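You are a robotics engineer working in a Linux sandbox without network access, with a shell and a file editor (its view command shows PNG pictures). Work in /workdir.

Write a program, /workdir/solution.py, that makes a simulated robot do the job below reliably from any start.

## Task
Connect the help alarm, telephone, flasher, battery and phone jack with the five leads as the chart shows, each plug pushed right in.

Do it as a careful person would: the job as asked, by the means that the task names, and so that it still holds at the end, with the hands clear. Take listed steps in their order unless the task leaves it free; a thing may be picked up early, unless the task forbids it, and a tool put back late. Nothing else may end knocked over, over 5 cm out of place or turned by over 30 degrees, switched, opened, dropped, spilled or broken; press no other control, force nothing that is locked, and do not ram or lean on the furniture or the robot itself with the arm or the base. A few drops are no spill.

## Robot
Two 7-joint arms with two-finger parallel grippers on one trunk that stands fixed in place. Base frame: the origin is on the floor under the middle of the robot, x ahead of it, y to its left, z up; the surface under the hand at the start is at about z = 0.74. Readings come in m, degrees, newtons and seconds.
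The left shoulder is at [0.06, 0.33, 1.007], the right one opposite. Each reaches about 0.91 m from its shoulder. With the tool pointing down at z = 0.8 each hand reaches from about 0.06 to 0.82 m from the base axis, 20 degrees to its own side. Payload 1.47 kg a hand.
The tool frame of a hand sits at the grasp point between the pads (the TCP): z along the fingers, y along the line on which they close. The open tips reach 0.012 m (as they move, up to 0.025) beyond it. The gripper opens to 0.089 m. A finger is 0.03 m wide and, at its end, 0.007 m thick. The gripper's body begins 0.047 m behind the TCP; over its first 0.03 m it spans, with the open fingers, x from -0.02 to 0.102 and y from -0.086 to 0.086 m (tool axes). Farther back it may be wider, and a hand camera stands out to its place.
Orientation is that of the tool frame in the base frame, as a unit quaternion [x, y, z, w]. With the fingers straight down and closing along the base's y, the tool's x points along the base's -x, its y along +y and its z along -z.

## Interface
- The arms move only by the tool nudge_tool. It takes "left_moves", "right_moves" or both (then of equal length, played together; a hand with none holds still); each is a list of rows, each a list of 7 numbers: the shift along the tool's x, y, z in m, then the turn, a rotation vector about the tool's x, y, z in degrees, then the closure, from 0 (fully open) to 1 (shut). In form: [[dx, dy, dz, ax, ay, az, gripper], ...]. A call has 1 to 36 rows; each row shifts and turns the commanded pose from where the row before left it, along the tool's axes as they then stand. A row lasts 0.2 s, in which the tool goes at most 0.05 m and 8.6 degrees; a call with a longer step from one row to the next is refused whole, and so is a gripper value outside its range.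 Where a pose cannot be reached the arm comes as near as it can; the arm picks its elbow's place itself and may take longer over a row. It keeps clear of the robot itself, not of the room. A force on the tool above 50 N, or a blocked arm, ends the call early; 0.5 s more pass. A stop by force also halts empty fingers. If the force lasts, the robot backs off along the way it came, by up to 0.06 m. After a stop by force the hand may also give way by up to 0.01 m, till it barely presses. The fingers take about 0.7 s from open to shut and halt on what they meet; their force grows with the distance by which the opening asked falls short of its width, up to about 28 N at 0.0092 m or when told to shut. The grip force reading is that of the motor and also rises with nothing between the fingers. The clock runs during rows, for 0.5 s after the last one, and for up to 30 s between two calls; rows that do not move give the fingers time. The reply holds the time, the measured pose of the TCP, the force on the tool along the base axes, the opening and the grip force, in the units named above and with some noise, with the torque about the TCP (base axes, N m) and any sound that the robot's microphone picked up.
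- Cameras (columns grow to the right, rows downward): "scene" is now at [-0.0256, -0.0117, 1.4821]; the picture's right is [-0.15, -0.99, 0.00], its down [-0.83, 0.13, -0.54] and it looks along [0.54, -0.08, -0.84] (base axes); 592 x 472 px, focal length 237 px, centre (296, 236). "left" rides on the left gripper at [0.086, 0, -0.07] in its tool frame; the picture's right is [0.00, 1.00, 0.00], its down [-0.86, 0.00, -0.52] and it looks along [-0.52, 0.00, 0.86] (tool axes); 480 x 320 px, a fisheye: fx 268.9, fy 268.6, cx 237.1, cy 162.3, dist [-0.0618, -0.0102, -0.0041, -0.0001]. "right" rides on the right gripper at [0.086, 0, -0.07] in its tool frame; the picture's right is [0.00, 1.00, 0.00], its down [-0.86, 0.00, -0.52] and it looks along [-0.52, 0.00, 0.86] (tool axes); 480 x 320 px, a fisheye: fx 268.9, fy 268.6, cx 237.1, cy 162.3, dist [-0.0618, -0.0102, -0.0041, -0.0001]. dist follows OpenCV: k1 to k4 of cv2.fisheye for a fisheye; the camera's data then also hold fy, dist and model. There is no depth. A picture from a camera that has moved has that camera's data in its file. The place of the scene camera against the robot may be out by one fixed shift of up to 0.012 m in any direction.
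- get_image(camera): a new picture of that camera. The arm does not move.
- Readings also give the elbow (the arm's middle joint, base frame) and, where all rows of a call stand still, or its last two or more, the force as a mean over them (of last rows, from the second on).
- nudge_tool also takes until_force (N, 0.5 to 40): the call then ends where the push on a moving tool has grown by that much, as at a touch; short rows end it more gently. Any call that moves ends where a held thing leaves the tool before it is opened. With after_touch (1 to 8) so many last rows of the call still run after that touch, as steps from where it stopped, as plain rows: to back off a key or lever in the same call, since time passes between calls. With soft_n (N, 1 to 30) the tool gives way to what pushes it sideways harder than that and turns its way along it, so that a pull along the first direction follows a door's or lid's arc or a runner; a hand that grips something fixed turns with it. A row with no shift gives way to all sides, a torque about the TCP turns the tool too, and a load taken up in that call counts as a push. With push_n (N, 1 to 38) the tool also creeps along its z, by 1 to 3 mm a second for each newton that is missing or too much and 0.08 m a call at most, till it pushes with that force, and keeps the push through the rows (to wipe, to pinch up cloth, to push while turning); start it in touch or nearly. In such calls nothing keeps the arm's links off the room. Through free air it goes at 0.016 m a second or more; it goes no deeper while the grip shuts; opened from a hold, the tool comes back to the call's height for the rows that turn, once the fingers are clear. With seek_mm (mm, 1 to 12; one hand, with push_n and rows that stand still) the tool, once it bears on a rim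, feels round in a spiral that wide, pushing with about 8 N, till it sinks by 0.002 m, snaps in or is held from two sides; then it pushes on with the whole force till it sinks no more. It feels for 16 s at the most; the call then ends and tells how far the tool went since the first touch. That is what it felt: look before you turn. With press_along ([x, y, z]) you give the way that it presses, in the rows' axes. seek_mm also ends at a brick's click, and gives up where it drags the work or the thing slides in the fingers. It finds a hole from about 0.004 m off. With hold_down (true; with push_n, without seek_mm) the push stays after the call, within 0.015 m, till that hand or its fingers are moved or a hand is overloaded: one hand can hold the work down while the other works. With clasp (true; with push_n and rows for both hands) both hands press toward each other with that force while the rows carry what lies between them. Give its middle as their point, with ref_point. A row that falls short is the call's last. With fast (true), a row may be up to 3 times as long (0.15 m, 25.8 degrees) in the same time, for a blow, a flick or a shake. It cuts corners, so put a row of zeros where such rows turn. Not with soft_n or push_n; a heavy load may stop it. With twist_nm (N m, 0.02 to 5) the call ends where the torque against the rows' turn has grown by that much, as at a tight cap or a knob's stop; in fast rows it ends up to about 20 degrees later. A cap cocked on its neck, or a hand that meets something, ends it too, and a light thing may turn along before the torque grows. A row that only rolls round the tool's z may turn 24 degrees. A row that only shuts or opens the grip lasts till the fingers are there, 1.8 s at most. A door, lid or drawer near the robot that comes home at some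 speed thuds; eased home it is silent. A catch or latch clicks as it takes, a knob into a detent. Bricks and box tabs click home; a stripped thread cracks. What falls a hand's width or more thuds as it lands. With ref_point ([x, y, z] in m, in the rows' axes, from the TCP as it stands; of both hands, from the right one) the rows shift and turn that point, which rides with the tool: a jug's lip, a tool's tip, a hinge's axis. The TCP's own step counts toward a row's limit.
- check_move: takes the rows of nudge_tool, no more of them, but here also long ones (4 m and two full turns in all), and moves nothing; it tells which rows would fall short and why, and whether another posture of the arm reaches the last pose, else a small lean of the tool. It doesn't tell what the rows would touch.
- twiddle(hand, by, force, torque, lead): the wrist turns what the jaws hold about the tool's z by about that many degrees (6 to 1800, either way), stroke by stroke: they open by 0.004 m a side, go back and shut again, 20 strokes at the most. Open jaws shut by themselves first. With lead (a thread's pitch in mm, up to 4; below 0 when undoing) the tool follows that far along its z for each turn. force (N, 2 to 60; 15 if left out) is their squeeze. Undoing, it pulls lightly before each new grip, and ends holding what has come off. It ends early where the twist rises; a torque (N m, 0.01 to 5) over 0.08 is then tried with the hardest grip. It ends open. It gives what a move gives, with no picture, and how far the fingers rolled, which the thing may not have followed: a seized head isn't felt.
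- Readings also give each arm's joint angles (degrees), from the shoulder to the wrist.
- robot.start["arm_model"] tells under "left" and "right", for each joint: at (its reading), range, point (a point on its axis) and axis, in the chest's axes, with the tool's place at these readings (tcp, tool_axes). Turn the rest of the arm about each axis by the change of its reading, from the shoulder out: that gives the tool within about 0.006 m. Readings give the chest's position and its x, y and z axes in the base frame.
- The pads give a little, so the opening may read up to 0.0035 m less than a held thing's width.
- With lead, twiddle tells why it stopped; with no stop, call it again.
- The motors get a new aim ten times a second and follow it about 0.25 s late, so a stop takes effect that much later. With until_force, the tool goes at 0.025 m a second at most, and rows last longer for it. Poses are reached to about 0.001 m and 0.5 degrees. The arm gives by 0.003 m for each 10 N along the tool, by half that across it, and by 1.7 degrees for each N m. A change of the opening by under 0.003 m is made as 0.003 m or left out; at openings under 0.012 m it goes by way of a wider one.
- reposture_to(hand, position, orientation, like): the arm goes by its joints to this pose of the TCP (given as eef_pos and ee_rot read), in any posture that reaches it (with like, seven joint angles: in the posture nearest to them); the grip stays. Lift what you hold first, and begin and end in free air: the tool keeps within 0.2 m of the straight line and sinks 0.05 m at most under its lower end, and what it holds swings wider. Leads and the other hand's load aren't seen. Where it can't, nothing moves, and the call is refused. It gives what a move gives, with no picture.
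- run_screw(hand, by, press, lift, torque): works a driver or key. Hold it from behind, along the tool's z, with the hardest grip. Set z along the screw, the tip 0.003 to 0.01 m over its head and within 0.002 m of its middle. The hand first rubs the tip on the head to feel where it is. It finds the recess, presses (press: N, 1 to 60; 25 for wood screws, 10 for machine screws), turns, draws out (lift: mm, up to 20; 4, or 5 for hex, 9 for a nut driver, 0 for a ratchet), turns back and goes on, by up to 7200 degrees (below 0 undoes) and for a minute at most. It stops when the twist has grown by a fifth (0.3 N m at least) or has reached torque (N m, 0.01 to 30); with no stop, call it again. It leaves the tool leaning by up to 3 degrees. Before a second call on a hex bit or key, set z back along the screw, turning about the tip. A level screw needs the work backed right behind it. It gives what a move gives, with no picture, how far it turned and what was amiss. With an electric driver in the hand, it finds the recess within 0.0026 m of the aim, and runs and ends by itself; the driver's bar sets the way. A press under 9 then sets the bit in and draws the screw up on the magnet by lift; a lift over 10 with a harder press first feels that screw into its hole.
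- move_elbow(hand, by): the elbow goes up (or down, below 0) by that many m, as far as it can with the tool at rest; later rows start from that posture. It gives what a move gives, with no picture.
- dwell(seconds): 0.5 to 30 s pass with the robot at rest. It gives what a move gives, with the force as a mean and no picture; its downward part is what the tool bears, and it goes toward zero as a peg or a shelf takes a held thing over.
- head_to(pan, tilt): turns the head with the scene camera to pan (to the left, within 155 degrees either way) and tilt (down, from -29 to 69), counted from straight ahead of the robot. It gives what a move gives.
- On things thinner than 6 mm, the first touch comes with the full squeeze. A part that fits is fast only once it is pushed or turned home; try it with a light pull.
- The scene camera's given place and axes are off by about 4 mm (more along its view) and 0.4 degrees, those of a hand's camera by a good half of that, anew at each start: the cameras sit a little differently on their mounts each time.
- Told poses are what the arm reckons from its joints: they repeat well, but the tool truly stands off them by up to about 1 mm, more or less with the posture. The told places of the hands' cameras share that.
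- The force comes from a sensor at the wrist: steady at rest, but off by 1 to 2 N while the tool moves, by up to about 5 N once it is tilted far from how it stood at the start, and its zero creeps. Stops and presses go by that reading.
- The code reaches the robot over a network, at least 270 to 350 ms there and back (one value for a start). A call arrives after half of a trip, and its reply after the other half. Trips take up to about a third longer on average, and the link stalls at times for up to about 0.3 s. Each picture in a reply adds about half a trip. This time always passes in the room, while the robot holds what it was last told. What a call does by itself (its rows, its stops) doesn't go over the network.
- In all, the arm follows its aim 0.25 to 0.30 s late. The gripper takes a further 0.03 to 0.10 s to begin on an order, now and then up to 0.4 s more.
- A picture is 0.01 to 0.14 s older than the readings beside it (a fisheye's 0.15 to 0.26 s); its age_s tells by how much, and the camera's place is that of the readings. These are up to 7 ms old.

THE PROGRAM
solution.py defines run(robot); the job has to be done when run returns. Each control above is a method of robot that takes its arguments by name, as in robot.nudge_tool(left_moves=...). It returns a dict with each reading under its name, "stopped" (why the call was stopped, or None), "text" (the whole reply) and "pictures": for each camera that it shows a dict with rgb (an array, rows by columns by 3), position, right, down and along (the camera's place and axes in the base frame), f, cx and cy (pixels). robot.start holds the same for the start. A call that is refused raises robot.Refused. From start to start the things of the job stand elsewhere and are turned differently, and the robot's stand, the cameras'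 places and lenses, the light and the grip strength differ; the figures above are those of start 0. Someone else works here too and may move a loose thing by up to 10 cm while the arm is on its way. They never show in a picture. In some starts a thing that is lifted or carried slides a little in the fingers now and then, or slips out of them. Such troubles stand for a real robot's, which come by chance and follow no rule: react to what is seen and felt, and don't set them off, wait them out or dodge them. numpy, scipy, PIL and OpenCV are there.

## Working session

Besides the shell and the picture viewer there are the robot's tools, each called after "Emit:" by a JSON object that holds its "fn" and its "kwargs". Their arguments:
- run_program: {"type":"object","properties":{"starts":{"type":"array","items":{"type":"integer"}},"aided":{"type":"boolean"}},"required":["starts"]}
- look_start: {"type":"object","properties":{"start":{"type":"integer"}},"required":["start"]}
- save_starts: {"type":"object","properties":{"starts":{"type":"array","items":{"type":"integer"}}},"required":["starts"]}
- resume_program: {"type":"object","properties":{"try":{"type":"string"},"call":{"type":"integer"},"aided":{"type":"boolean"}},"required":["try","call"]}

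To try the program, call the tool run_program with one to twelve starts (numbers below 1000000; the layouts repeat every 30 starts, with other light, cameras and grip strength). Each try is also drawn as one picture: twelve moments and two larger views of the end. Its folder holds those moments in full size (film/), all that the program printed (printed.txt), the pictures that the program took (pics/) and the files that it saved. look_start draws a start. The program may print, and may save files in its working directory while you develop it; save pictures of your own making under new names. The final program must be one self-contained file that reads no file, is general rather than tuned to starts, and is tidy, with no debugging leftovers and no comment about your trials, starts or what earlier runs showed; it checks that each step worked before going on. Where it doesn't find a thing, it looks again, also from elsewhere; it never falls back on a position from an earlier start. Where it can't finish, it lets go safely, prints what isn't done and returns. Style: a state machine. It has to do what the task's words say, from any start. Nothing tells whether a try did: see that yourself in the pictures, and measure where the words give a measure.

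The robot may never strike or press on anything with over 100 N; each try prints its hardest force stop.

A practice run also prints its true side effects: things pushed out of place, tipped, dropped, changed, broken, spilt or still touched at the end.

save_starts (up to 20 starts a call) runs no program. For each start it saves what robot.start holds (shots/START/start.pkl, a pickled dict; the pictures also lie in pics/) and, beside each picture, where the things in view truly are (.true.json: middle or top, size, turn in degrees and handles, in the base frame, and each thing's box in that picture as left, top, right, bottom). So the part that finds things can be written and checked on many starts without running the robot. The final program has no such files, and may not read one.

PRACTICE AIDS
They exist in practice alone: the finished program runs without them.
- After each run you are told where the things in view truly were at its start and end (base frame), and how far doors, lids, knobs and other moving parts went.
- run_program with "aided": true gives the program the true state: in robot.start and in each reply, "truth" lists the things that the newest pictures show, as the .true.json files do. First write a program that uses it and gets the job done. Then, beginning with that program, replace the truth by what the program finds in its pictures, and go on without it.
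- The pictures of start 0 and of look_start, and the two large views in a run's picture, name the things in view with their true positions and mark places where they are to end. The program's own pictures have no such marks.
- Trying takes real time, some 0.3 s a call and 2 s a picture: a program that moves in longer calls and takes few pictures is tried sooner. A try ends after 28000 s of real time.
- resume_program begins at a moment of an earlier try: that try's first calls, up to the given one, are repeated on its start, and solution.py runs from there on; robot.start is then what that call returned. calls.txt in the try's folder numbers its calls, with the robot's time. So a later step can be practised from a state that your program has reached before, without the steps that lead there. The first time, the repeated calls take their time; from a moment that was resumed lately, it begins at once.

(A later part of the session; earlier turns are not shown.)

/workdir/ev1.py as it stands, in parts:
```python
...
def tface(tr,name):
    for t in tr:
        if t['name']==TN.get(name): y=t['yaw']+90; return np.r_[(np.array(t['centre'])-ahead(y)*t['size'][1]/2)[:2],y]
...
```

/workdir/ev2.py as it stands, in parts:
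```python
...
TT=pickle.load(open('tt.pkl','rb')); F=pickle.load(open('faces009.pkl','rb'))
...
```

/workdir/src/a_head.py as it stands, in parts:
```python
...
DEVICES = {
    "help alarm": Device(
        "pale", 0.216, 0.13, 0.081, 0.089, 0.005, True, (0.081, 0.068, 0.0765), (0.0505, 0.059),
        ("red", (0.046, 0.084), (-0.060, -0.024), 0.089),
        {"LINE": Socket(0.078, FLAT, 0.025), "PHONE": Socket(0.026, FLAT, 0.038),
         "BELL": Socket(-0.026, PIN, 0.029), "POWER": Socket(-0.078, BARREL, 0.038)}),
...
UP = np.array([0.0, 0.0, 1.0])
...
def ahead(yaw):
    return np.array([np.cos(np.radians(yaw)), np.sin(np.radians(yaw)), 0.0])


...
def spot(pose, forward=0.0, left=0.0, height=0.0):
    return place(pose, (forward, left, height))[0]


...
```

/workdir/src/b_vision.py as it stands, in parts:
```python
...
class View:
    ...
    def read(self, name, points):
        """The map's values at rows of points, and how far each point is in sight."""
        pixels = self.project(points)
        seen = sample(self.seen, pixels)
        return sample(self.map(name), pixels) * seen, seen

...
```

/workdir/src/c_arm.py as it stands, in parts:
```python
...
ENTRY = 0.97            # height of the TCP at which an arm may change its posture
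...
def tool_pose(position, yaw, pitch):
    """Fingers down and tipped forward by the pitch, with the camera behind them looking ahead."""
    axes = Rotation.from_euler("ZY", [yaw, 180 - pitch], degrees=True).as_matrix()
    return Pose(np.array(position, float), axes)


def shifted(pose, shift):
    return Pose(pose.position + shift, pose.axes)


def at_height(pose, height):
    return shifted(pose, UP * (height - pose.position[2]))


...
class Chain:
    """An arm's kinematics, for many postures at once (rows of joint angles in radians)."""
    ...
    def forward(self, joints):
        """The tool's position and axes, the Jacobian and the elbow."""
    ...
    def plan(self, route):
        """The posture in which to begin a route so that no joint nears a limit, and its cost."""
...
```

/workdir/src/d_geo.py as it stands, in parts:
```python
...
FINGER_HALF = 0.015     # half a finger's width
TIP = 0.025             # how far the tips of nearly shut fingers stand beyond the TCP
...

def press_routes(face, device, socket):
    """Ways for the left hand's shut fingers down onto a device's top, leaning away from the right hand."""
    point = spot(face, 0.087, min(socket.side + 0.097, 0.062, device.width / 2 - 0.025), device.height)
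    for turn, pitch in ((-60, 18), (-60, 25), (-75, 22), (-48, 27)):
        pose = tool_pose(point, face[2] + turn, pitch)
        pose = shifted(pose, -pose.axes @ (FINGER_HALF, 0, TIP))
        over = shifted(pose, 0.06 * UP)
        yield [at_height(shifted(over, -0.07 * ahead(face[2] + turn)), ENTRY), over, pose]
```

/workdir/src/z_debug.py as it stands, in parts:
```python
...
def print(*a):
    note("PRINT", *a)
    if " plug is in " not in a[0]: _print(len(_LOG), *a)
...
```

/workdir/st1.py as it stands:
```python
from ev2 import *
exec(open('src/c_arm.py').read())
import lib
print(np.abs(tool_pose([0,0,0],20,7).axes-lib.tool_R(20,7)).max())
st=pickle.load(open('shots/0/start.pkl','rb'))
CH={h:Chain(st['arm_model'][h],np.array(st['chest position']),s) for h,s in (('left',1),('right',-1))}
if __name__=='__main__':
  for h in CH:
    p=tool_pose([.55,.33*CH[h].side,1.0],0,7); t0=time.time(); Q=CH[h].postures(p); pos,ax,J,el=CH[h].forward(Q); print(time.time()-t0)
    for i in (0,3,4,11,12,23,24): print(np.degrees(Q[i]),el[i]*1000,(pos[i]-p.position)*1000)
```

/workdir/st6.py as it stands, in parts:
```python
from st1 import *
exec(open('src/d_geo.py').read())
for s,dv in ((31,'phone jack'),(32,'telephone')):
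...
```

```bash
cd /workdir; cut -c1-220 runs/010_start0/notes.txt | grep -v ' face ' | head -120
```

```text
SURVEY call 1 t 0 real 0 
  9 plugs [[[0.4342 0.2131 7.3   ] 1.00 blue] [[ 0.4641  0.1701 13.6   ] 0.99 grey] [[0.4483 0.1136 6.    ] 0.99 blue] [[ 0.5041 -0.1293 38.3   ] 0.97 black] [[ 0.4889  0.0732 13.8   ] 0.96 grey] [[ 0.53   -0.0744 16.9  
CHOOSE call 9 t 8 real 16 
HOVER call 9 t 8 real 16 red [battery 12 V] right [ 0.53   -0.0744 16.9   ] None [7 0.0000 0.0010 0.0310] 0.43 [ -42.   23.   80.  110.  -29.   61. -148.]
  13 hover [ 0.003   0.0011 -0.6   ] [0.0000 0.0000 0.0000 0.0000]
PICK call 13 t 20 real 29 
CARRY call 17 t 28 real 39 
ALIGN call 18 t 36 real 62 
  20 hole [ 0.0742 -0.0258  0.    ]
  20 align [ 0.0006 -0.0001 -2.94  ] 0.83
  22 hole [-0.1943 -0.0143  0.    ]
  22 align [ 0.0009 -0.0001  0.16  ] 0.82
PUSH call 22 t 40 real 72 
  25 push -0.42 0.13 -0.50 -0.13 0.10 -0.0100 False
  26 push 0.26 -0.22 -0.30 -0.18 -0.0517 -0.13 False
  27 push 2.48 -0.0641 -0.0000 1.12 -0.89 1.26 False
  28 push 2.78 -0.0837 0.1000 2.11 -0.39 0.99 False
  29 push 3.59 0.0637 0.30 4.45 -0.29 1.62 False
  30 push 4.60 0.20 0.30 5.85 -1.02 1.48 False
  31 push 5.10 0.17 0.40 9.57 -1.17 2.94 False
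  32 push 6.09 0.0004 0.60 10.42 -1.01 3.01 False
  33 push 6.59 0.0676 0.80 13.54 -1.19 2.81 False
  34 push 7.29 0.0219 0.50 17.42 -1.32 4.32 False
  35 push 7.80 0.0891 0.60 19.94 -1.54 5.48 False
  36 ! nudge_tool None snap
  36 push 11.61 0.14 0.70 14.94 -0.71 2.96 True
  37 push 11.71 0.13 0.80 20.75 -2.02 5.88 True
  38 push 12.31 0.19 0.30 24.30 -2.09 6.64 True
  39 push 12.71 0.17 0.20 26.03 -2.06 6.08 True
RELEASE call 40 t 66 real 122 
  44 PRINT the red plug is in 12 V of the battery
SURVEY call 44 t 71 real 128 
  54 plugs [[[0.4332 0.213  9.5   ] 0.99 blue] [[0.4484 0.1131 6.5   ] 0.99 blue] [[ 0.4626  0.1707 18.    ] 0.99 grey] [[ 0.4899  0.0731 11.4   ] 0.97 grey] [[ 0.5027 -0.1301 39.    ] 0.96 black] [[ 0.511   0.0231 27.  
CHOOSE call 54 t 85 real 145 
HOVER call 54 t 85 real 145 red [help alarm POWER] right [ 0.511   0.0231 27.    ] None [7 0.0000 0.0010 0.0310] 0.31 [ -20.   30.   71.  101.  -34.   66. -146.]
  59 hover [-0.0013  0.0015  0.7   ] [0.0000 0.0000 0.0000 0.0000]
PICK call 59 t 98 real 156 
CARRY call 63 t 105 real 165 
ALIGN call 64 t 114 real 189 
  66 hole [0.1836 0.0303 0.    ]
  66 align [ 0.0025  0.0009 -0.12  ] 0.82
  68 hole [-0.0286 -0.0471  0.    ]
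  68 align [0.0002 0.0001 0.18  ] 0.83
HOLD call 68 t 118 real 199 
  71 ! nudge_tool stopped in row 3 (left hand): the force on the tool changed by as much as was asked; the commanded pose now lies on the row's line, as far along as the tool got None
ALIGN call 72 t 134 real 228 
  74 hole [ 0.2283 -0.0225  0.    ]
  74 align [ 0.0003 -0.0002 -0.12  ] 0.84
PUSH call 74 t 136 real 234 
  76 push -0.51 0.10 -0.20 -0.0214 0.0880 -0.0200 False
  77 push 0.35 -0.31 -0.0000 0.20 0.11 0.0200 False
  78 push 1.91 0.0935 -0.20 0.92 -1.02 0.77 False
  79 push 2.67 -0.31 -0.20 2.26 -0.35 -0.0800 False
  80 push 4.21 -0.0995 -0.10 4.93 -1.06 1.65 False
  81 push 5.10 -0.21 0.20 6.89 -0.50 0.82 False
  82 push 6.00 -0.23 0.20 9.76 -1.25 2.15 False
  83 push 6.64 -0.0077 0.30 11.96 -1.65 3.20 False
  84 push 7.21 -0.28 0.30 13.50 -1.54 2.42 False
  85 push 12.56 -3.39 0.40 6.75 -2.18 -1.33 False
  86 push 12.67 -3.30 0.50 11.83 -3.04 0.80 False
  87 push 14.09 -3.18 0.50 13.20 -2.65 1.12 False
  88 ! nudge_tool None snap
  88 push 15.48 -3.36 0.20 13.15 -2.55 1.27 True
RELEASE call 89 t 158 real 291 
  95 PRINT the red plug is in POWER of the help alarm
SURVEY call 95 t 167 real 305 
  106 plugs [[[0.4341 0.2132 8.5   ] 0.99 blue] [[0.4482 0.1134 6.6   ] 0.99 blue] [[ 0.4626  0.1707 16.8   ] 0.98 grey] [[ 0.4929  0.0733 13.9   ] 0.97 grey] [[ 0.5032 -0.1293 39.5   ] 0.96 black] [[  0.5283  -0.3164 -1
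CHOOSE call 106 t 188 real 334 
HOVER call 106 t 188 real 334 black [battery 5 V] right [ 0.4465 -0.053  61.2   ] None [7 0.0000 0.0010 0.0310] 0.75 [ 130.   25. -105.  122.   32.   63.  129.]
  111 hover [ 0.0013 -0.0048 -2.6   ] [0.0000 0.0000 0.11 0.0000]
PICK call 111 t 203 real 351 
CARRY call 115 t 211 real 364 
ALIGN call 116 t 223 real 423 
  118 hole [-0.0476 -0.031   0.    ]
  118 align [ 0.0015 -0.0006  3.64  ] 1.09
  120 hole [0.0488 0.0671 0.    ]
  120 align [-0.0001  0.      1.4   ] 0.97
PUSH call 120 t 227 real 439 
  125 push -1.44 -0.21 0.1000 -0.0003 -0.0510 0.0100 False
  126 push 0.68 0.20 0.1000 -0.0203 -0.11 -0.0100 False
  127 push 1.39 -0.35 -0.10 1.09 -0.31 0.32 False
  128 push 2.13 -0.18 -0.0000 3.96 -0.65 0.89 False
  129 push 2.96 -0.14 -0.10 5.15 -0.47 1.52 False
  130 push 3.45 -0.24 0.20 6.50 0.18 0.81 False
  131 push 4.33 -0.41 0.30 9.10 0.0621 1.94 False
  132 push 4.84 -0.40 0.30 12.05 0.94 3.30 False
  133 push 5.19 -0.68 0.60 15.68 1.12 3.16 False
  134 push 5.72 -0.57 0.70 18.98 0.66 4.09 False
  135 push 7.92 -0.29 0.30 20.45 1.24 5.62 False
  136 push 8.11 -0.32 0.50 22.24 1.30 5.68 False
  137 ! nudge_tool None snap
  137 push 10.68 -0.21 0.40 23.00 1.26 7.32 True
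  138 push 11.23 -0.0113 0.20 25.54 1.32 6.48 True
  139 push 12.45 -0.0431 -0.50 26.73 0.97 6.23 True
  140 push 14.55 -0.25 -1.10 26.31 0.46 5.14 True
  141 push 19.62 -1.94 -1.50 17.08 -2.49 0.0600 True
RELEASE call 142 t 259 real 534 
  146 PRINT the black plug is in 5 V of the battery
SURVEY call 146 t 264 real 544 
```

View /workdir/runs/010_start0/film.png

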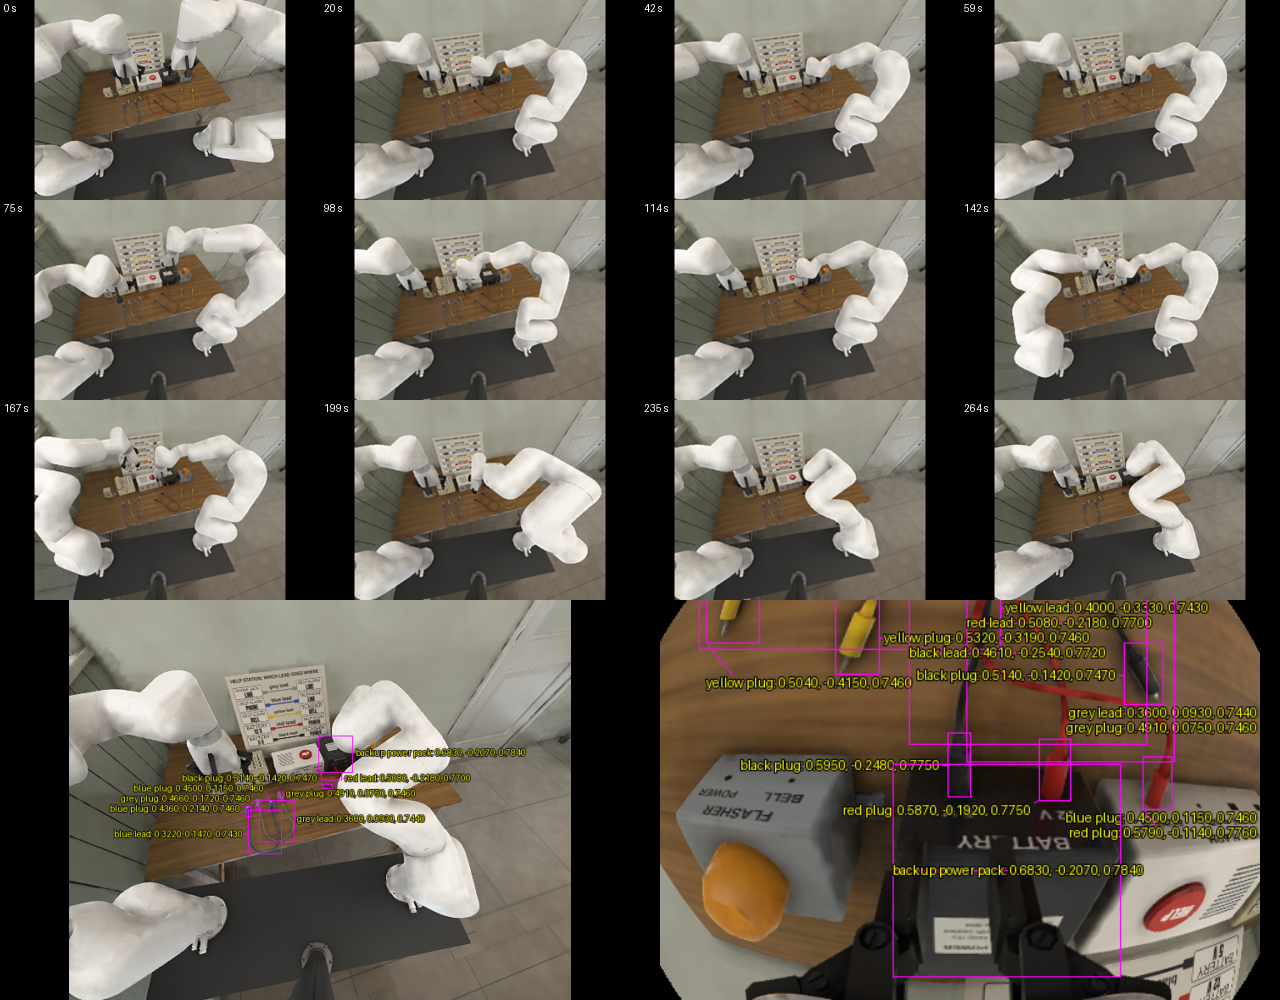

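```bash
cd /workdir && cat > lg.py <<'E'
import pickle,glob,sys,numpy as np
np.set_printoptions(suppress=True,precision=4,linewidth=200)
def load(run,start):
    d=pickle.load(open(glob.glob(f'/workdir/runs/{int(run):03d}_start{start}*')[0]+'/log.pkl','rb')); return d['log'],d['states']
def show(L,a,b,hs=('left','right')):
    for i in range(a,min(b,len(L))):
        n,k,r=L[i]
        if 't' not in r or 'left_eef_pos' not in r: print(i,n,k if n=='get_image' else r.get('refused')); continue
        print(i,n[:6],'t',r['t'],{x:y for x,y in k.items() if 'moves' not in x and x not in('position','orientation','like','press_along')},*[f"{h[0]} {r[h+'_eef_pos']} F {r.get(h+'_mean force',r[h+'_contact_force'])} w {r[h+'_width']}" for h in hs],(r['stopped'] or '')[:70],r.get('heard',''))
if __name__=='__main__':
    L,S=load(*sys.argv[1:3]); show(L,int(sys.argv[3]),int(sys.argv[4]),sys.argv[5:] or ('left','right'))
E
python3 lg.py 10 0 68 92; python3 - <<'E'
from lg import *
L,S=load(10,0); print([l for l in L[71][2]['text'].split('\n') if not l.startswith(('left','right','chest','head'))])
E
for s in 31 34; do cut -c1-160 runs/010_start$s/notes.txt | grep -v -e ' face ' -e ' plugs ' -e hole| awk '/ push /{if($6<7&&$9=="False")next}1'; done
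```

```text
68 repost t 125.9 {'hand': 'left'} l [0.6203, 0.05, 0.9701] F [-0.5, 0.4, 0.1] w 0.0888 r [0.5316, -0.1145, 0.7975] F [0.1, 0.2, -0.1] w 0.0127  
69 nudge_ t 127.7 {} l [0.6639, -0.0061, 0.9091] F [-0.31, 0.17, 0.1] w 0.0 r [0.5316, -0.1146, 0.7976] F [0.19, 0.12, -0.01] w 0.0127  
70 nudge_ t 131.3 {'until_force': 4.0} l [0.6644, -0.0049, 0.8497] F [-0.6, 0.4, 1.2] w 0.0 r [0.5316, -0.1145, 0.7976] F [0.1, 0.1, -0.1] w 0.0127 stopped in row 3 (left hand): the force on the tool changed by as much 
71 nudge_ t 134.1 {'push_n': 28, 'hold_down': True} l [0.6653, -0.0055, 0.8498] F [-11.31, 6.42, 22.99] w 0.0 r [0.5311, -0.1145, 0.798] F [0.19, 0.13, 0.03] w 0.0127  
72 nudge_ t 136.3 {'until_force': 4.0} l [0.6654, -0.0055, 0.8498] F [-14.01, 7.87, 29.11] w 0.0 r [0.5329, -0.1148, 0.7972] F [0.36, 0.28, -0.01] w 0.0127  
73 get_image {'camera': 'right'}
74 nudge_ t 138.7 {'until_force': 4.0} l [0.6654, -0.0055, 0.8498] F [-13.98, 7.82, 29.07] w 0.0 r [0.5505, -0.1126, 0.7972] F [0.17, 0.09, 0.01] w 0.0127  
75 nudge_ t 140.2 {} l [0.6654, -0.0055, 0.8498] F [-13.97, 7.83, 29.07] w 0.0 r [0.5538, -0.112, 0.7973] F [0.18, 0.18, -0.01] w 0.0127  
76 nudge_ t 141.6 {} l [0.6654, -0.0055, 0.8498] F [-13.96, 7.81, 29.05] w 0.0 r [0.5547, -0.1123, 0.7975] F [-0.04, 0.17, 0.03] w 0.0127  
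77 nudge_ t 142.9 {} l [0.6654, -0.0055, 0.8498] F [-13.9, 7.79, 29.01] w 0.0 r [0.5562, -0.1117, 0.7973] F [-0.61, -1.04, 0.78] w 0.0127  
78 nudge_ t 144.4 {} l [0.6654, -0.0055, 0.8498] F [-13.88, 7.76, 29.0] w 0.0 r [0.557, -0.112, 0.7973] F [-2.03, -0.54, -0.07] w 0.0127  
79 nudge_ t 145.8 {} l [0.6654, -0.0055, 0.8498] F [-13.69, 7.74, 28.83] w 0.0 r [0.5585, -0.1116, 0.7974] F [-4.59, -1.59, 1.66] w 0.0127  
80 nudge_ t 147.2 {} l [0.6654, -0.0055, 0.8498] F [-13.62, 7.65, 28.8] w 0.0 r [0.5594, -0.1116, 0.7977] F [-6.6, -1.28, 0.83] w 0.0127  
81 nudge_ t 148.6 {} l [0.6654, -0.0055, 0.8498] F [-13.46, 7.64, 28.68] w 0.0 r [0.5603, -0.1115, 0.7977] F [-9.35, -2.39, 2.16] w 0.0127  
82 nudge_ t 150.0 {} l [0.6654, -0.0055, 0.8499] F [-13.33, 7.6, 28.61] w 0.0 r [0.5609, -0.1112, 0.7978] F [-11.48, -3.07, 3.21] w 0.0127  
83 nudge_ t 151.4 {} l [0.6654, -0.0055, 0.8499] F [-13.26, 7.57, 28.57] w 0.0 r [0.5615, -0.1114, 0.7978] F [-13.03, -3.15, 2.43] w 0.0127  
84 nudge_ t 152.8 {} l [0.6679, -0.006, 0.8497] F [-8.18, 5.32, 26.74] w 0.0 r [0.5672, -0.1138, 0.7979] F [-6.25, -2.93, -1.32] w 0.0127  
85 nudge_ t 154.2 {} l [0.6679, -0.006, 0.8497] F [-7.9, 5.31, 26.58] w 0.0 r [0.5673, -0.1137, 0.798] F [-11.18, -4.43, 0.81] w 0.0127  
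86 nudge_ t 155.6 {} l [0.6679, -0.006, 0.8497] F [-7.84, 5.24, 26.55] w 0.0 r [0.5687, -0.1134, 0.798] F [-12.59, -4.22, 1.13] w 0.0127  
87 nudge_ t 157.0 {} l [0.6679, -0.006, 0.8497] F [-7.83, 5.28, 26.54] w 0.0 r [0.5701, -0.1134, 0.7977] F [-12.55, -4.11, 1.28] w 0.0127  snap
88 nudge_ t 158.4 {} l [0.6679, -0.006, 0.8497] F [-8.28, 5.36, 26.88] w 0.0 r [0.5699, -0.1136, 0.7974] F [-2.41, 0.23, -1.25] w 0.0127  
89 nudge_ t 160.0 {} l [0.6679, -0.006, 0.8497] F [-8.3, 5.4, 26.88] w 0.0 r [0.5701, -0.1136, 0.7977] F [-0.31, 0.25, -0.11] w 0.0235  
90 nudge_ t 162.0 {} l [0.6679, -0.006, 0.8497] F [-8.21, 5.38, 26.84] w 0.0 r [0.5697, -0.1131, 0.8425] F [0.1, 0.09, 0.18] w 0.0235  
91 nudge_ t 164.0 {} l [0.665, -0.0055, 0.8775] F [-0.42, 0.52, 0.33] w 0.0 r [0.5704, -0.1131, 0.8421] F [0.07, 0.09, 0.11] w 0.0235  
['t: 134.1']
SURVEY call 1 t 0 real 0 
CHOOSE call 9 t 8 real 15 
HOVER call 9 t 8 real 15 red [battery 12 V] right [ 0.5006 -0.0508 19.    ] None [7 0.0000 0.0010 0.0310] 0.40 [ -44.   24.   86.  113.  -30.   62. -145.]
  13 hover [ 0.002  -0.0007 -0.3   ] [0.0000 0.0000 0.0000 0.0000]
PICK call 13 t 21 real 29 
CARRY call 17 t 30 real 39 
ALIGN call 18 t 38 real 58 
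  20 align [ 0.0002 -0.0007 -2.92  ] 1.03
  22 align [0.0008 0.0001 0.34  ] 1.19
PUSH call 22 t 42 real 69 
  33 push 4.80 0.35 0.1000 8.10 -0.76 1.86 False
  34 push 5.20 0.29 0.1000 10.68 -0.38 2.90 False
  35 push 5.82 0.39 0.1000 13.75 -0.90 2.84 False
  36 push 6.49 0.79 0.1000 15.82 -0.94 3.59 False
  37 ! nudge_tool None snap
  37 push 9.59 0.49 0.0000 13.29 -0.42 1.68 True
  38 push 10.49 0.44 0.20 14.73 0.17 2.92 True
  39 push 10.59 0.43 0.20 19.58 -1.58 5.41 True
  40 push 10.99 0.36 0.0000 22.89 -1.93 6.59 True
RELEASE call 41 t 72 real 121 
  45 PRINT the red plug is in 12 V of the battery
SURVEY call 45 t 78 real 127 
CHOOSE call 55 t 92 real 148 
HOVER call 55 t 92 real 148 red [help alarm POWER] right [ 0.4707  0.0406 35.5   ] None [7 0.0000 0.0010 0.0310] 0.31 [ -25.   34.   82.  105.  -40.   68. -147.
  60 hover [0.0017 0.0027 0.7   ] [0.0000 0.0000 0.0000 0.0000]
PICK call 60 t 106 real 160 
CARRY call 64 t 114 real 168 
ALIGN call 65 t 122 real 188 
  67 align [0.     0.0017 0.58  ] 0.84
HOLD call 67 t 124 real 195 
  70 ! nudge_tool stopped in row 3 (left hand): the force on the tool changed by as much as was asked; the commanded pose now lies on the row's line, as far alo
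ALIGN call 71 t 140 real 225 
  73 align [ 0.0007 -0.0002  0.18  ] 0.85
PUSH call 73 t 142 real 231 
  84 push 4.34 -0.0158 0.50 9.41 -1.63 2.04 False
  85 push 5.02 -0.29 0.40 11.68 -1.34 2.55 False
  86 push 5.63 -0.25 0.40 14.03 -1.85 3.32 False
  87 push 10.96 -3.12 0.50 7.28 -2.88 -0.36 False
  88 push 11.06 -3.13 0.60 11.04 -3.38 1.23 False
  89 push 11.25 -3.15 0.70 13.91 -3.68 1.16 False
  90 push 17.56 -5.32 0.50 7.98 -3.87 -1.80 False
  92 PRINT PUSH: the red plug did not go home (18 mm in, at 8 N)
RECOVER call 92 t 172 real 307 
SURVEY call 98 t 187 real 348 
CHOOSE call 109 t 208 real 381 
HOVER call 109 t 208 real 381 red [help alarm POWER] right [ 0.4865 -0.0611  6.7   ] None [7 0.0000 0.0010 0.0310] 0.0985 [  -2.    1.   36.  117.   -4.   56. -
  113 hover [ 0.0024 -0.0002 -1.8   ] [0.0000 0.0000 0.0000 0.0000]
PICK call 113 t 219 real 393 
CARRY call 117 t 227 real 403 
ALIGN call 118 t 232 real 420 
  120 align [0.0007 0.0013 0.82  ] 0.81
HOLD call 120 t 234 real 429 
  123 ! nudge_tool stopped in row 3 (left hand): the force on the tool passed its limit at 50 N (the readings are from after the stop); the commanded pose is no
ALIGN call 124 t 250 real 461 
  126 align [-0.0009 -0.0001 -0.58  ] 0.86
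PUSH call 126 t 252 real 470 
  138 push 6.26 -0.30 -0.0000 9.15 -1.16 2.68 False
  139 push 6.87 -0.29 0.1000 11.86 -1.07 2.56 False
  140 push 8.03 0.0391 0.1000 14.58 -1.49 3.63 False
  141 push 13.21 -3.18 0.1000 7.17 -3.49 -0.47 False
  142 push 13.29 -3.30 0.20 11.28 -3.10 1.16 False
  143 push 13.50 -3.23 0.20 15.30 -3.52 2.85 False
  144 ! nudge_tool None snap
  144 push 16.94 -3.25 -0.0000 11.13 -2.51 -0.61 True
RELEASE call 145 t 282 real 545 
  151 PRINT the red plug is in POWER of the help alarm
SURVEY call 151 t 292 real 561 
CHOOSE call 162 t 313 real 590 
HOVER call 162 t 313 real 590 black [battery 5 V] right [ 0.5001 -0.149  11.3   ] None [7 0.0000 0.0010 0.0310] 0.50 [ -73.   27.  105.  123.  -32.   62. -144.]
  166 hover [ 0.0058 -0.0001 -3.    ] [0.20 0.18 0.0000 0.28]
CHOOSE call 166 t 326 real 603 
HOVER call 166 t 326 real 604 black [battery 5 V] right [ 0.5059 -0.149   8.3   ] [ 0.5158 -0.1979 11.78  ] [0 -0.0230 0.0040 0.0180] 0.50 [ -70.   23.  101.  1
  171 hover [-0.0031 -0.0002  0.7   ] [0.0000 0.15 0.0000 0.12]
PICK call 171 t 336 real 620 
CARRY call 175 t 344 real 638 
LAY call 176 t 349 real 662 
SURVEY call 179 t 357 real 682 
CHOOSE call 188 t 370 real 699 
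HOVER call 188 t 370 real 699 black [battery 5 V] right [ 0.5202 -0.203  -6.    ] None [7 0.0000 0.0010 0.0310] 0.50 [ -81.   22.  105.  122.  -29.   61. -136.]
  192 hover [-0.0022  0.0004  0.7   ] [0.0000 0.0000 0.0000 0.0000]
PICK call 192 t 382 real 709 
CARRY call 196 t 391 real 717 
ALIGN call 197 t 396 real 732 
  199 align [ 0.0004 -0.0007  2.78  ] 0.98
  201 align [-0.0004  0.0001  0.42  ] 1.20
PUSH call 201 t 400 real 745 
  210 push 3.02 -0.31 0.80 8.14 0.0116 2.43 False
  211 push 3.70 -0.49 0.90 10.12 -0.69 2.05 False
  212 push 4.24 -0.43 1.00 14.22 -0.73 3.65 False
  213 push 4.65 -0.44 1.00 17.99 -0.45 5.23 False
  214 push 5.65 -0.19 0.90 21.26 -1.00 6.11 False
  215 push 6.47 -0.20 0.60 23.06 -1.00 5.14 False
  216 ! nudge_tool None snap
  216 push 9.96 -0.31 -0.0000 19.74 -0.78 3.27 True
  217 push 10.54 -0.47 0.20 23.08 -1.11 5.09 True
  218 push 11.83 -0.30 -0.90 25.25 -0.87 6.46 True
  219 push 12.42 -0.0390 -1.10 27.04 -0.31 5.67 True
  220 push 13.67 -0.38 -1.60 27.84 -0.13 5.79 True
  221 push 22.65 -3.20 -2.30 12.01 -1.80 -1.90 True
RELEASE call 222 t 434 real 821 
  226 PRINT the black plug is in 5 V of the battery
SURVEY call 226 t 439 real 830 
SURVEY call 1 t 0 real 0 
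CHOOSE call 9 t 8 real 13 
HOVER call 9 t 8 real 14 red [battery 12 V] right [  0.5277  -0.0538 -11.3   ] None [7 0.0000 0.0010 0.0310] 0.0023 [  13.   10.   21.  107.  -10.   60. -130.]
  14 hover [ 0.0013 -0.0005 -0.7   ] [0.0000 0.0000 0.0000 0.0000]
PICK call 14 t 22 real 28 
CARRY call 18 t 30 real 37 
ALIGN call 19 t 39 real 64 
  21 align [ 0.0006  0.0001 -1.54  ] 1.21
PUSH call 21 t 41 real 70 
  29 push 5.61 0.32 0.1000 7.67 -0.63 1.78 False
  30 push 6.54 0.0234 0.1000 10.19 -1.23 3.04 False
  31 push 8.52 0.35 0.20 8.49 -0.57 0.91 False
  32 ! nudge_tool None snap
  32 push 10.33 0.36 0.20 8.57 0.0769 0.65 True
  33 push 10.53 0.38 0.30 14.01 -1.39 2.87 True
  34 push 10.63 0.39 0.30 18.42 -2.71 4.70 True
RELEASE call 35 t 63 real 113 
  39 PRINT the red plug is in 12 V of the battery
SURVEY call 39 t 68 real 119 
CHOOSE call 49 t 87 real 139 
HOVER call 49 t 87 real 139 red [help alarm POWER] right [ 0.5495  0.0496 13.2   ] None [7 0.0000 0.0010 0.0310] 0.0000 [  13.   26.   33.   88.  -19.   65. -14
  54 hover [ 0.0031 -0.0013 -1.2   ] [0.0000 0.0000 0.0000 0.0000]
PICK call 54 t 100 real 150 
CARRY call 58 t 108 real 160 
ALIGN call 59 t 118 real 188 
  61 align [ 0.0016 -0.      0.7   ] 0.82
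  63 align [-0.0001  0.0001 -0.18  ] 0.85
HOLD call 63 t 122 real 200 
  66 ! nudge_tool stopped in row 4 (left hand): the force on the tool changed by as much as was asked; the commanded pose now lies on the row's line, as far alo
ALIGN call 67 t 136 real 224 
  69 align [0.0003 0.0006 0.52  ] 0.85
PUSH call 69 t 138 real 233 
  80 push 5.44 -0.78 -0.20 7.64 -0.66 1.28 False
  81 push 7.03 -0.61 -0.30 8.30 -1.07 1.28 False
  82 ! nudge_tool None snap
  82 push 8.92 -0.41 -0.40 8.17 -1.14 1.35 True
  83 push 9.92 -0.40 -0.30 8.94 -1.09 0.59 True
  84 push 11.60 -1.02 -0.30 11.00 -1.71 1.29 True
  85 push 11.69 -0.91 -0.20 15.36 -3.52 3.49 True
RELEASE call 86 t 165 real 309 
  92 PRINT the red plug is in POWER of the help alarm
SURVEY call 92 t 175 real 326 
CHOOSE call 103 t 193 real 349 
HOVER call 103 t 193 real 349 black [battery 5 V] right [ 0.484  -0.0561 -7.3   ] None [7 0.0000 0.0010 0.0310] 0.13 [   2.    2.   34.  116.   -7.   57. -133.]
  107 hover [ 0.0002 -0.0004 -1.    ] [0.12 0.18 0.11 0.28]
CHOOSE call 107 t 204 real 361 
HOVER call 107 t 204 real 361 black [battery 5 V] right [ 0.4843 -0.0565 -8.3   ] [ 0.5615 -0.1909 -5.32  ] [0 0.0020 0.0045 0.0250] 0.14 [  -2.    8.   37.  10
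  112 hover [-0.0023  0.0008  0.3   ] [0.16 0.16 0.10 0.29]
PICK call 112 t 214 real 372 
CARRY call 116 t 222 real 392 
LAY call 117 t 232 real 431 
SURVEY call 120 t 239 real 453 
CHOOSE call 129 t 250 real 470 
HOVER call 129 t 250 real 470 black [flasher POWER] right [  0.5537  -0.1938 -20.8   ] None [7 0.0000 0.0010 0.0310] 0.60 [ -59.   16.   82.  114.  -23.   61. -
  133 hover [0.0001 0.0007 1.8   ] [0.0000 0.0000 0.0130 0.0000]
PICK call 133 t 260 real 481 
CARRY call 137 t 268 real 494 
ALIGN call 138 t 279 real 542 
  140 align [ 0.0024 -0.0008  2.24  ] 0.91
  142 align [-0.0002  0.0002 -0.92  ] 0.94
PUSH call 142 t 284 real 557 
  154 push 7.14 -0.0286 0.90 8.58 0.19 2.19 False
  155 push 7.55 -0.19 1.00 11.76 -0.26 2.30 False
  156 push 8.33 0.0977 1.10 15.65 -1.11 4.12 False
  157 push 8.53 0.12 1.20 18.47 -1.59 3.81 False
  158 push 9.15 -0.0170 1.10 20.89 -0.66 2.92 False
  159 push 9.24 -0.0065 1.20 23.50 -0.78 2.60 False
  160 push 11.24 0.10 0.80 23.59 -0.73 1.47 False
  161 push 11.34 0.12 0.80 27.18 0.0298 2.62 False
  162 push 11.64 0.15 0.80 30.31 -0.23 2.57 False
  163 ! nudge_tool None snap
  163 push 13.47 -0.0618 0.60 30.12 -0.30 0.37 True
  164 push 14.07 0.0013 0.50 32.97 -0.65 2.02 True
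  165 push 14.26 0.12 0.60 35.80 -0.98 2.04 True
RELEASE call 166 t 321 real 635 
  170 PRINT the black plug is in POWER of the flasher
SURVEY call 170 t 327 real 642 
```

```bash
cd /workdir && cat > cm1.py <<'E'
from lg import *
exec(open('src/a_head.py').read()+open('src/b_vision.py').read()+open('src/c_arm.py').read())
from scipy.optimize import nnls
A=[];B=[];tag=[]
def add(L,name):
    st=L[0][2] if 'arm_model' in L[0][2] else pickle.load(open('shots/0/start.pkl','rb'))
    CH={h:Chain(st['arm_model'][h],np.array(st['chest position']),s) for h,s in (('left',1),('right',-1))}
    for h in CH:
        prev=None; aim=None
        for n,k,r in L:
            if h+'_eef_pos' not in r: continue
            p=np.array(r[h+'_eef_pos']); R=Rotation.from_quat(r[h+'_ee_rot']).as_matrix(); F=np.array(r.get(h+'_mean force',r[h+'_contact_force']))
            rows=k.get(h+'_moves')
            if n=='nudge_tool' and rows and aim is not None and not r['stopped'] and len(k)==1 and np.abs(np.array(rows)[:,3:6]).max()<.01 and np.abs(np.array(rows)[:,:3]).sum()<.008:
                aim=aim+R0@np.array(rows)[:,:3].sum(0)
                if np.linalg.norm(F)>5:
                    J=CH[h].forward(np.radians(r[h+'_joint angles'])[None])[2][0]
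                    tip=R@[0,0,.02]; Jt=J[:3]+np.cross(J[3:].T,tip).T
                    A.append(J[:3]*(Jt.T@F)); B.append(p-aim); tag.append((name,h,F))
            elif np.linalg.norm(F)<1: aim=p; R0=R
            elif rows or n!='nudge_tool': aim=None
for s in (0,31,34): add(load(10,s)[0],s)
for r in (6,7,8): add(pickle.load(open(glob.glob(f'runs/00{r}*')[0]+'/log.pkl','rb')),-r)
A=np.array(A);B=np.array(B); print(A.shape)
c,res=nnls(A.reshape(-1,7),B.ravel()); print(c*1000,1/np.maximum(c,1e-9)); E=(A@c-B)*1000; print(E.std(0),B.std(0)*1000)
for i in range(0,len(A),12): print(tag[i],B[i]*1000,A[i]@c*1000)
E
python3 cm1.py
```

```text
(253, 3, 7)
[       0.9881        2.2883        0.8483        0.           25.1032        5.7067 15033488.6467] [1.0121e+03 4.3701e+02 1.1788e+03 1.0000e+09 3.9836e+01 1.7523e+02 6.6518e-05]
[1.142  0.7791 0.9727] [3.2413 1.588  2.6314]
(0, 'right', array([-5.91, -1.27,  1.31])) [-2.791   0.2148 -0.6363] [-2.3857  0.0327 -1.149 ]
(0, 'right', array([-9.35, -2.39,  2.16])) [-3.1447 -0.1403 -0.3161] [-4.6888  0.8518 -1.8935]
(0, 'right', array([-18.9 ,  -2.55,   4.15])) [-8.6281 -2.8136 -1.4451] [-8.4579 -2.0746 -3.3889]
(31, 'right', array([-15.62,  -3.47,   3.13])) [-7.4932 -0.0771 -1.895 ] [-7.218  -0.1235 -3.0775]
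(31, 'right', array([-7.21, -4.88, -1.88])) [-2.5582 -3.1342 -3.6718] [-4.1027 -2.3911 -3.3448]
(31, 'right', array([-13.05,  -4.3 ,   3.49])) [-5.7692 -1.8184 -1.8847] [-5.8075 -2.0482 -2.3983]
(34, 'right', array([-10.31,  -0.17,   3.17])) [-4.4199  0.287  -0.6857] [-3.9839  1.59   -1.8529]
(34, 'right', array([-4.96, -0.21,  1.71])) [-0.9504 -0.1207  0.555 ] [-1.5596 -0.4098 -0.7036]
(34, 'right', array([-33.21,   2.74,   1.81])) [-16.6334   2.5217  -7.681 ] [-14.2252   2.4937  -7.701 ]
(-6, 'left', array([-11.16,  -0.54,   5.32])) [-5.4859 -1.0579  0.3722] [-2.5963 -0.8231 -0.7811]
(-6, 'right', array([-3.72, -3.  ,  2.1 ])) [-1.3782 -0.7172  0.0923] [-0.7706 -1.3596 -0.5003]
(-7, 'left', array([-10.87,  -0.81,   1.8 ])) [-5.4784 -0.0182 -0.9423] [-4.3632 -0.3647 -3.2146]
(-7, 'left', array([-9.31, -1.24,  7.11])) [-2.2467 -0.5393  3.5497] [-1.6278 -0.64    0.2263]
(-7, 'right', array([-7.67, -0.57,  1.74])) [-2.1546 -0.1247 -0.5789] [-3.1819 -0.4072 -1.7336]
(-7, 'right', array([-23.03,  -1.64,   3.77])) [-10.7069  -1.4313  -4.1156] [-10.1912  -1.0097  -5.867 ]
(-7, 'right', array([-17.03,  -1.69,  10.92])) [-6.5168 -0.5174  2.1567] [-5.1321 -1.1875 -0.144 ]
(-7, 'right', array([-19.85,  -2.7 ,   2.81])) [-10.3232   0.639   -2.7879] [-8.1291  0.2446 -5.0684]
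(-7, 'right', array([-11.82,  -1.77,   1.94])) [-6.4116  0.2881 -1.8585] [-5.0544  0.2788 -2.9585]
(-8, 'left', array([-8.4 ,  0.4 ,  5.88])) [-1.4776 -0.9931  2.0988] [-1.7456 -0.6738  0.4293]
(-8, 'left', array([-21.85,  -2.35,  15.64])) [-7.1218 -5.1263  5.9324] [-4.3964 -3.8638  1.9394]
(-8, 'right', array([-14.95,  -3.62,  10.5 ])) [-5.5577  1.0173  3.5309] [-3.8962  1.2095  1.099 ]
(-8, 'right', array([-10.4 ,  -1.73,   4.23])) [-3.9954  0.8629 -0.393 ] [-4.4549  1.1776 -1.5805]
```

```bash
cd /workdir && python3 - <<'E'
s=open('src/d_geo.py').read()
a=s.index('def press_routes(')
s=s[:a]+'''def press_routes(face, device, socket):
    """Ways for the left hand's shut fingers down onto a device's top, leaning away from the right hand."""
    point = spot(face, device.depth / 2 + 0.022, min(socket.side + 0.097, 0.062, device.width / 2 - 0.022), device.height)
    for lean in (22, 32, 42, 52):
        for turn in (-68, -58):
            pose = tool_pose(point, face[2] + turn + 180, -lean)
            pose = shifted(pose, -pose.axes @ (-FINGER_HALF, 0, TIP))
            over = shifted(pose, 0.05 * UP)
            yield [at_height(shifted(over, -0.09 * ahead(face[2] + turn)), ENTRY), over, pose]
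'''
open('src/d_geo.py','w').write(s)
E
cat > st7.py <<'E'
from st1 import *
exec(open('src/d_geo.py').read())
def tryit(face,n,lab):
    return ''.join('%d'%min(9,2*c) if c<99 else '-' for c in [CH['left'].plan(r)[1] for r in press_routes(face,DEVICES[n],DEVICES[n].sockets[lab])])
for s,f in F.items(): print(s,[tryit(f[n],n,l) for n,l in (('help alarm','POWER'),('help alarm','BELL'),('battery','5 V'))],f['battery']*[1000,1000,1])
for s in range(30):
    t=TT[s].get(TN['battery'])
    if t: p=tface(t,'battery'); print(s,tryit(p,'battery','5 V'),end='; ')
E
python3 st7.py
```

```text
2.220446049250313e-16
31 ['00000000', '00000000', '00000000'] [ 583.379  -175.9986   11.68  ]
32 ['00000000', '00000000', '00000000'] [535.9823 -61.3592   9.56  ]
33 ['-0000000', '00000000', '-----000'] [ 637.1566 -173.6053   -8.76  ]
34 ['00000000', '00000000', '----0000'] [ 632.0019 -189.258    -4.8   ]
35 ['00000000', '00000000', '--000000'] [ 646.0097 -172.4157    9.26  ]
36 ['00000000', '00000000', '00000000'] [ 576.924  -155.9164    2.44  ]
41 ['00000000', '00000000', '--000000'] [ 564.3738 -258.9235    2.72  ]
49 ['-0000000', '00000000', '-----000'] [ 630.0443 -165.5674  -11.84  ]
51 ['--100000', '--000000', '-----0-0'] [ 643.4448 -195.1642   -7.78  ]
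56 ['00000000', '00000000', '--000000'] [ 530.8994 -284.13     -1.3   ]
57 ['00000000', '00000000', '00000000'] [611.5289  13.725    7.5   ]
58 ['00000000', '00000000', '-----000'] [ 723.4919 -144.5509   13.16  ]
1 00000000; 2 00000000; 3 -----000; 4 ----0000; 5 --000000; 6 00000000; 7 ----0000; 10 ---00000; 11 --000000; 15 --000000; 16 ---00000; 18 -0000000; 19 -----000; 21 ------00; 23 00000000; 25 --000000; 26 --000000; 28 -----000; 29 00000000; 
```

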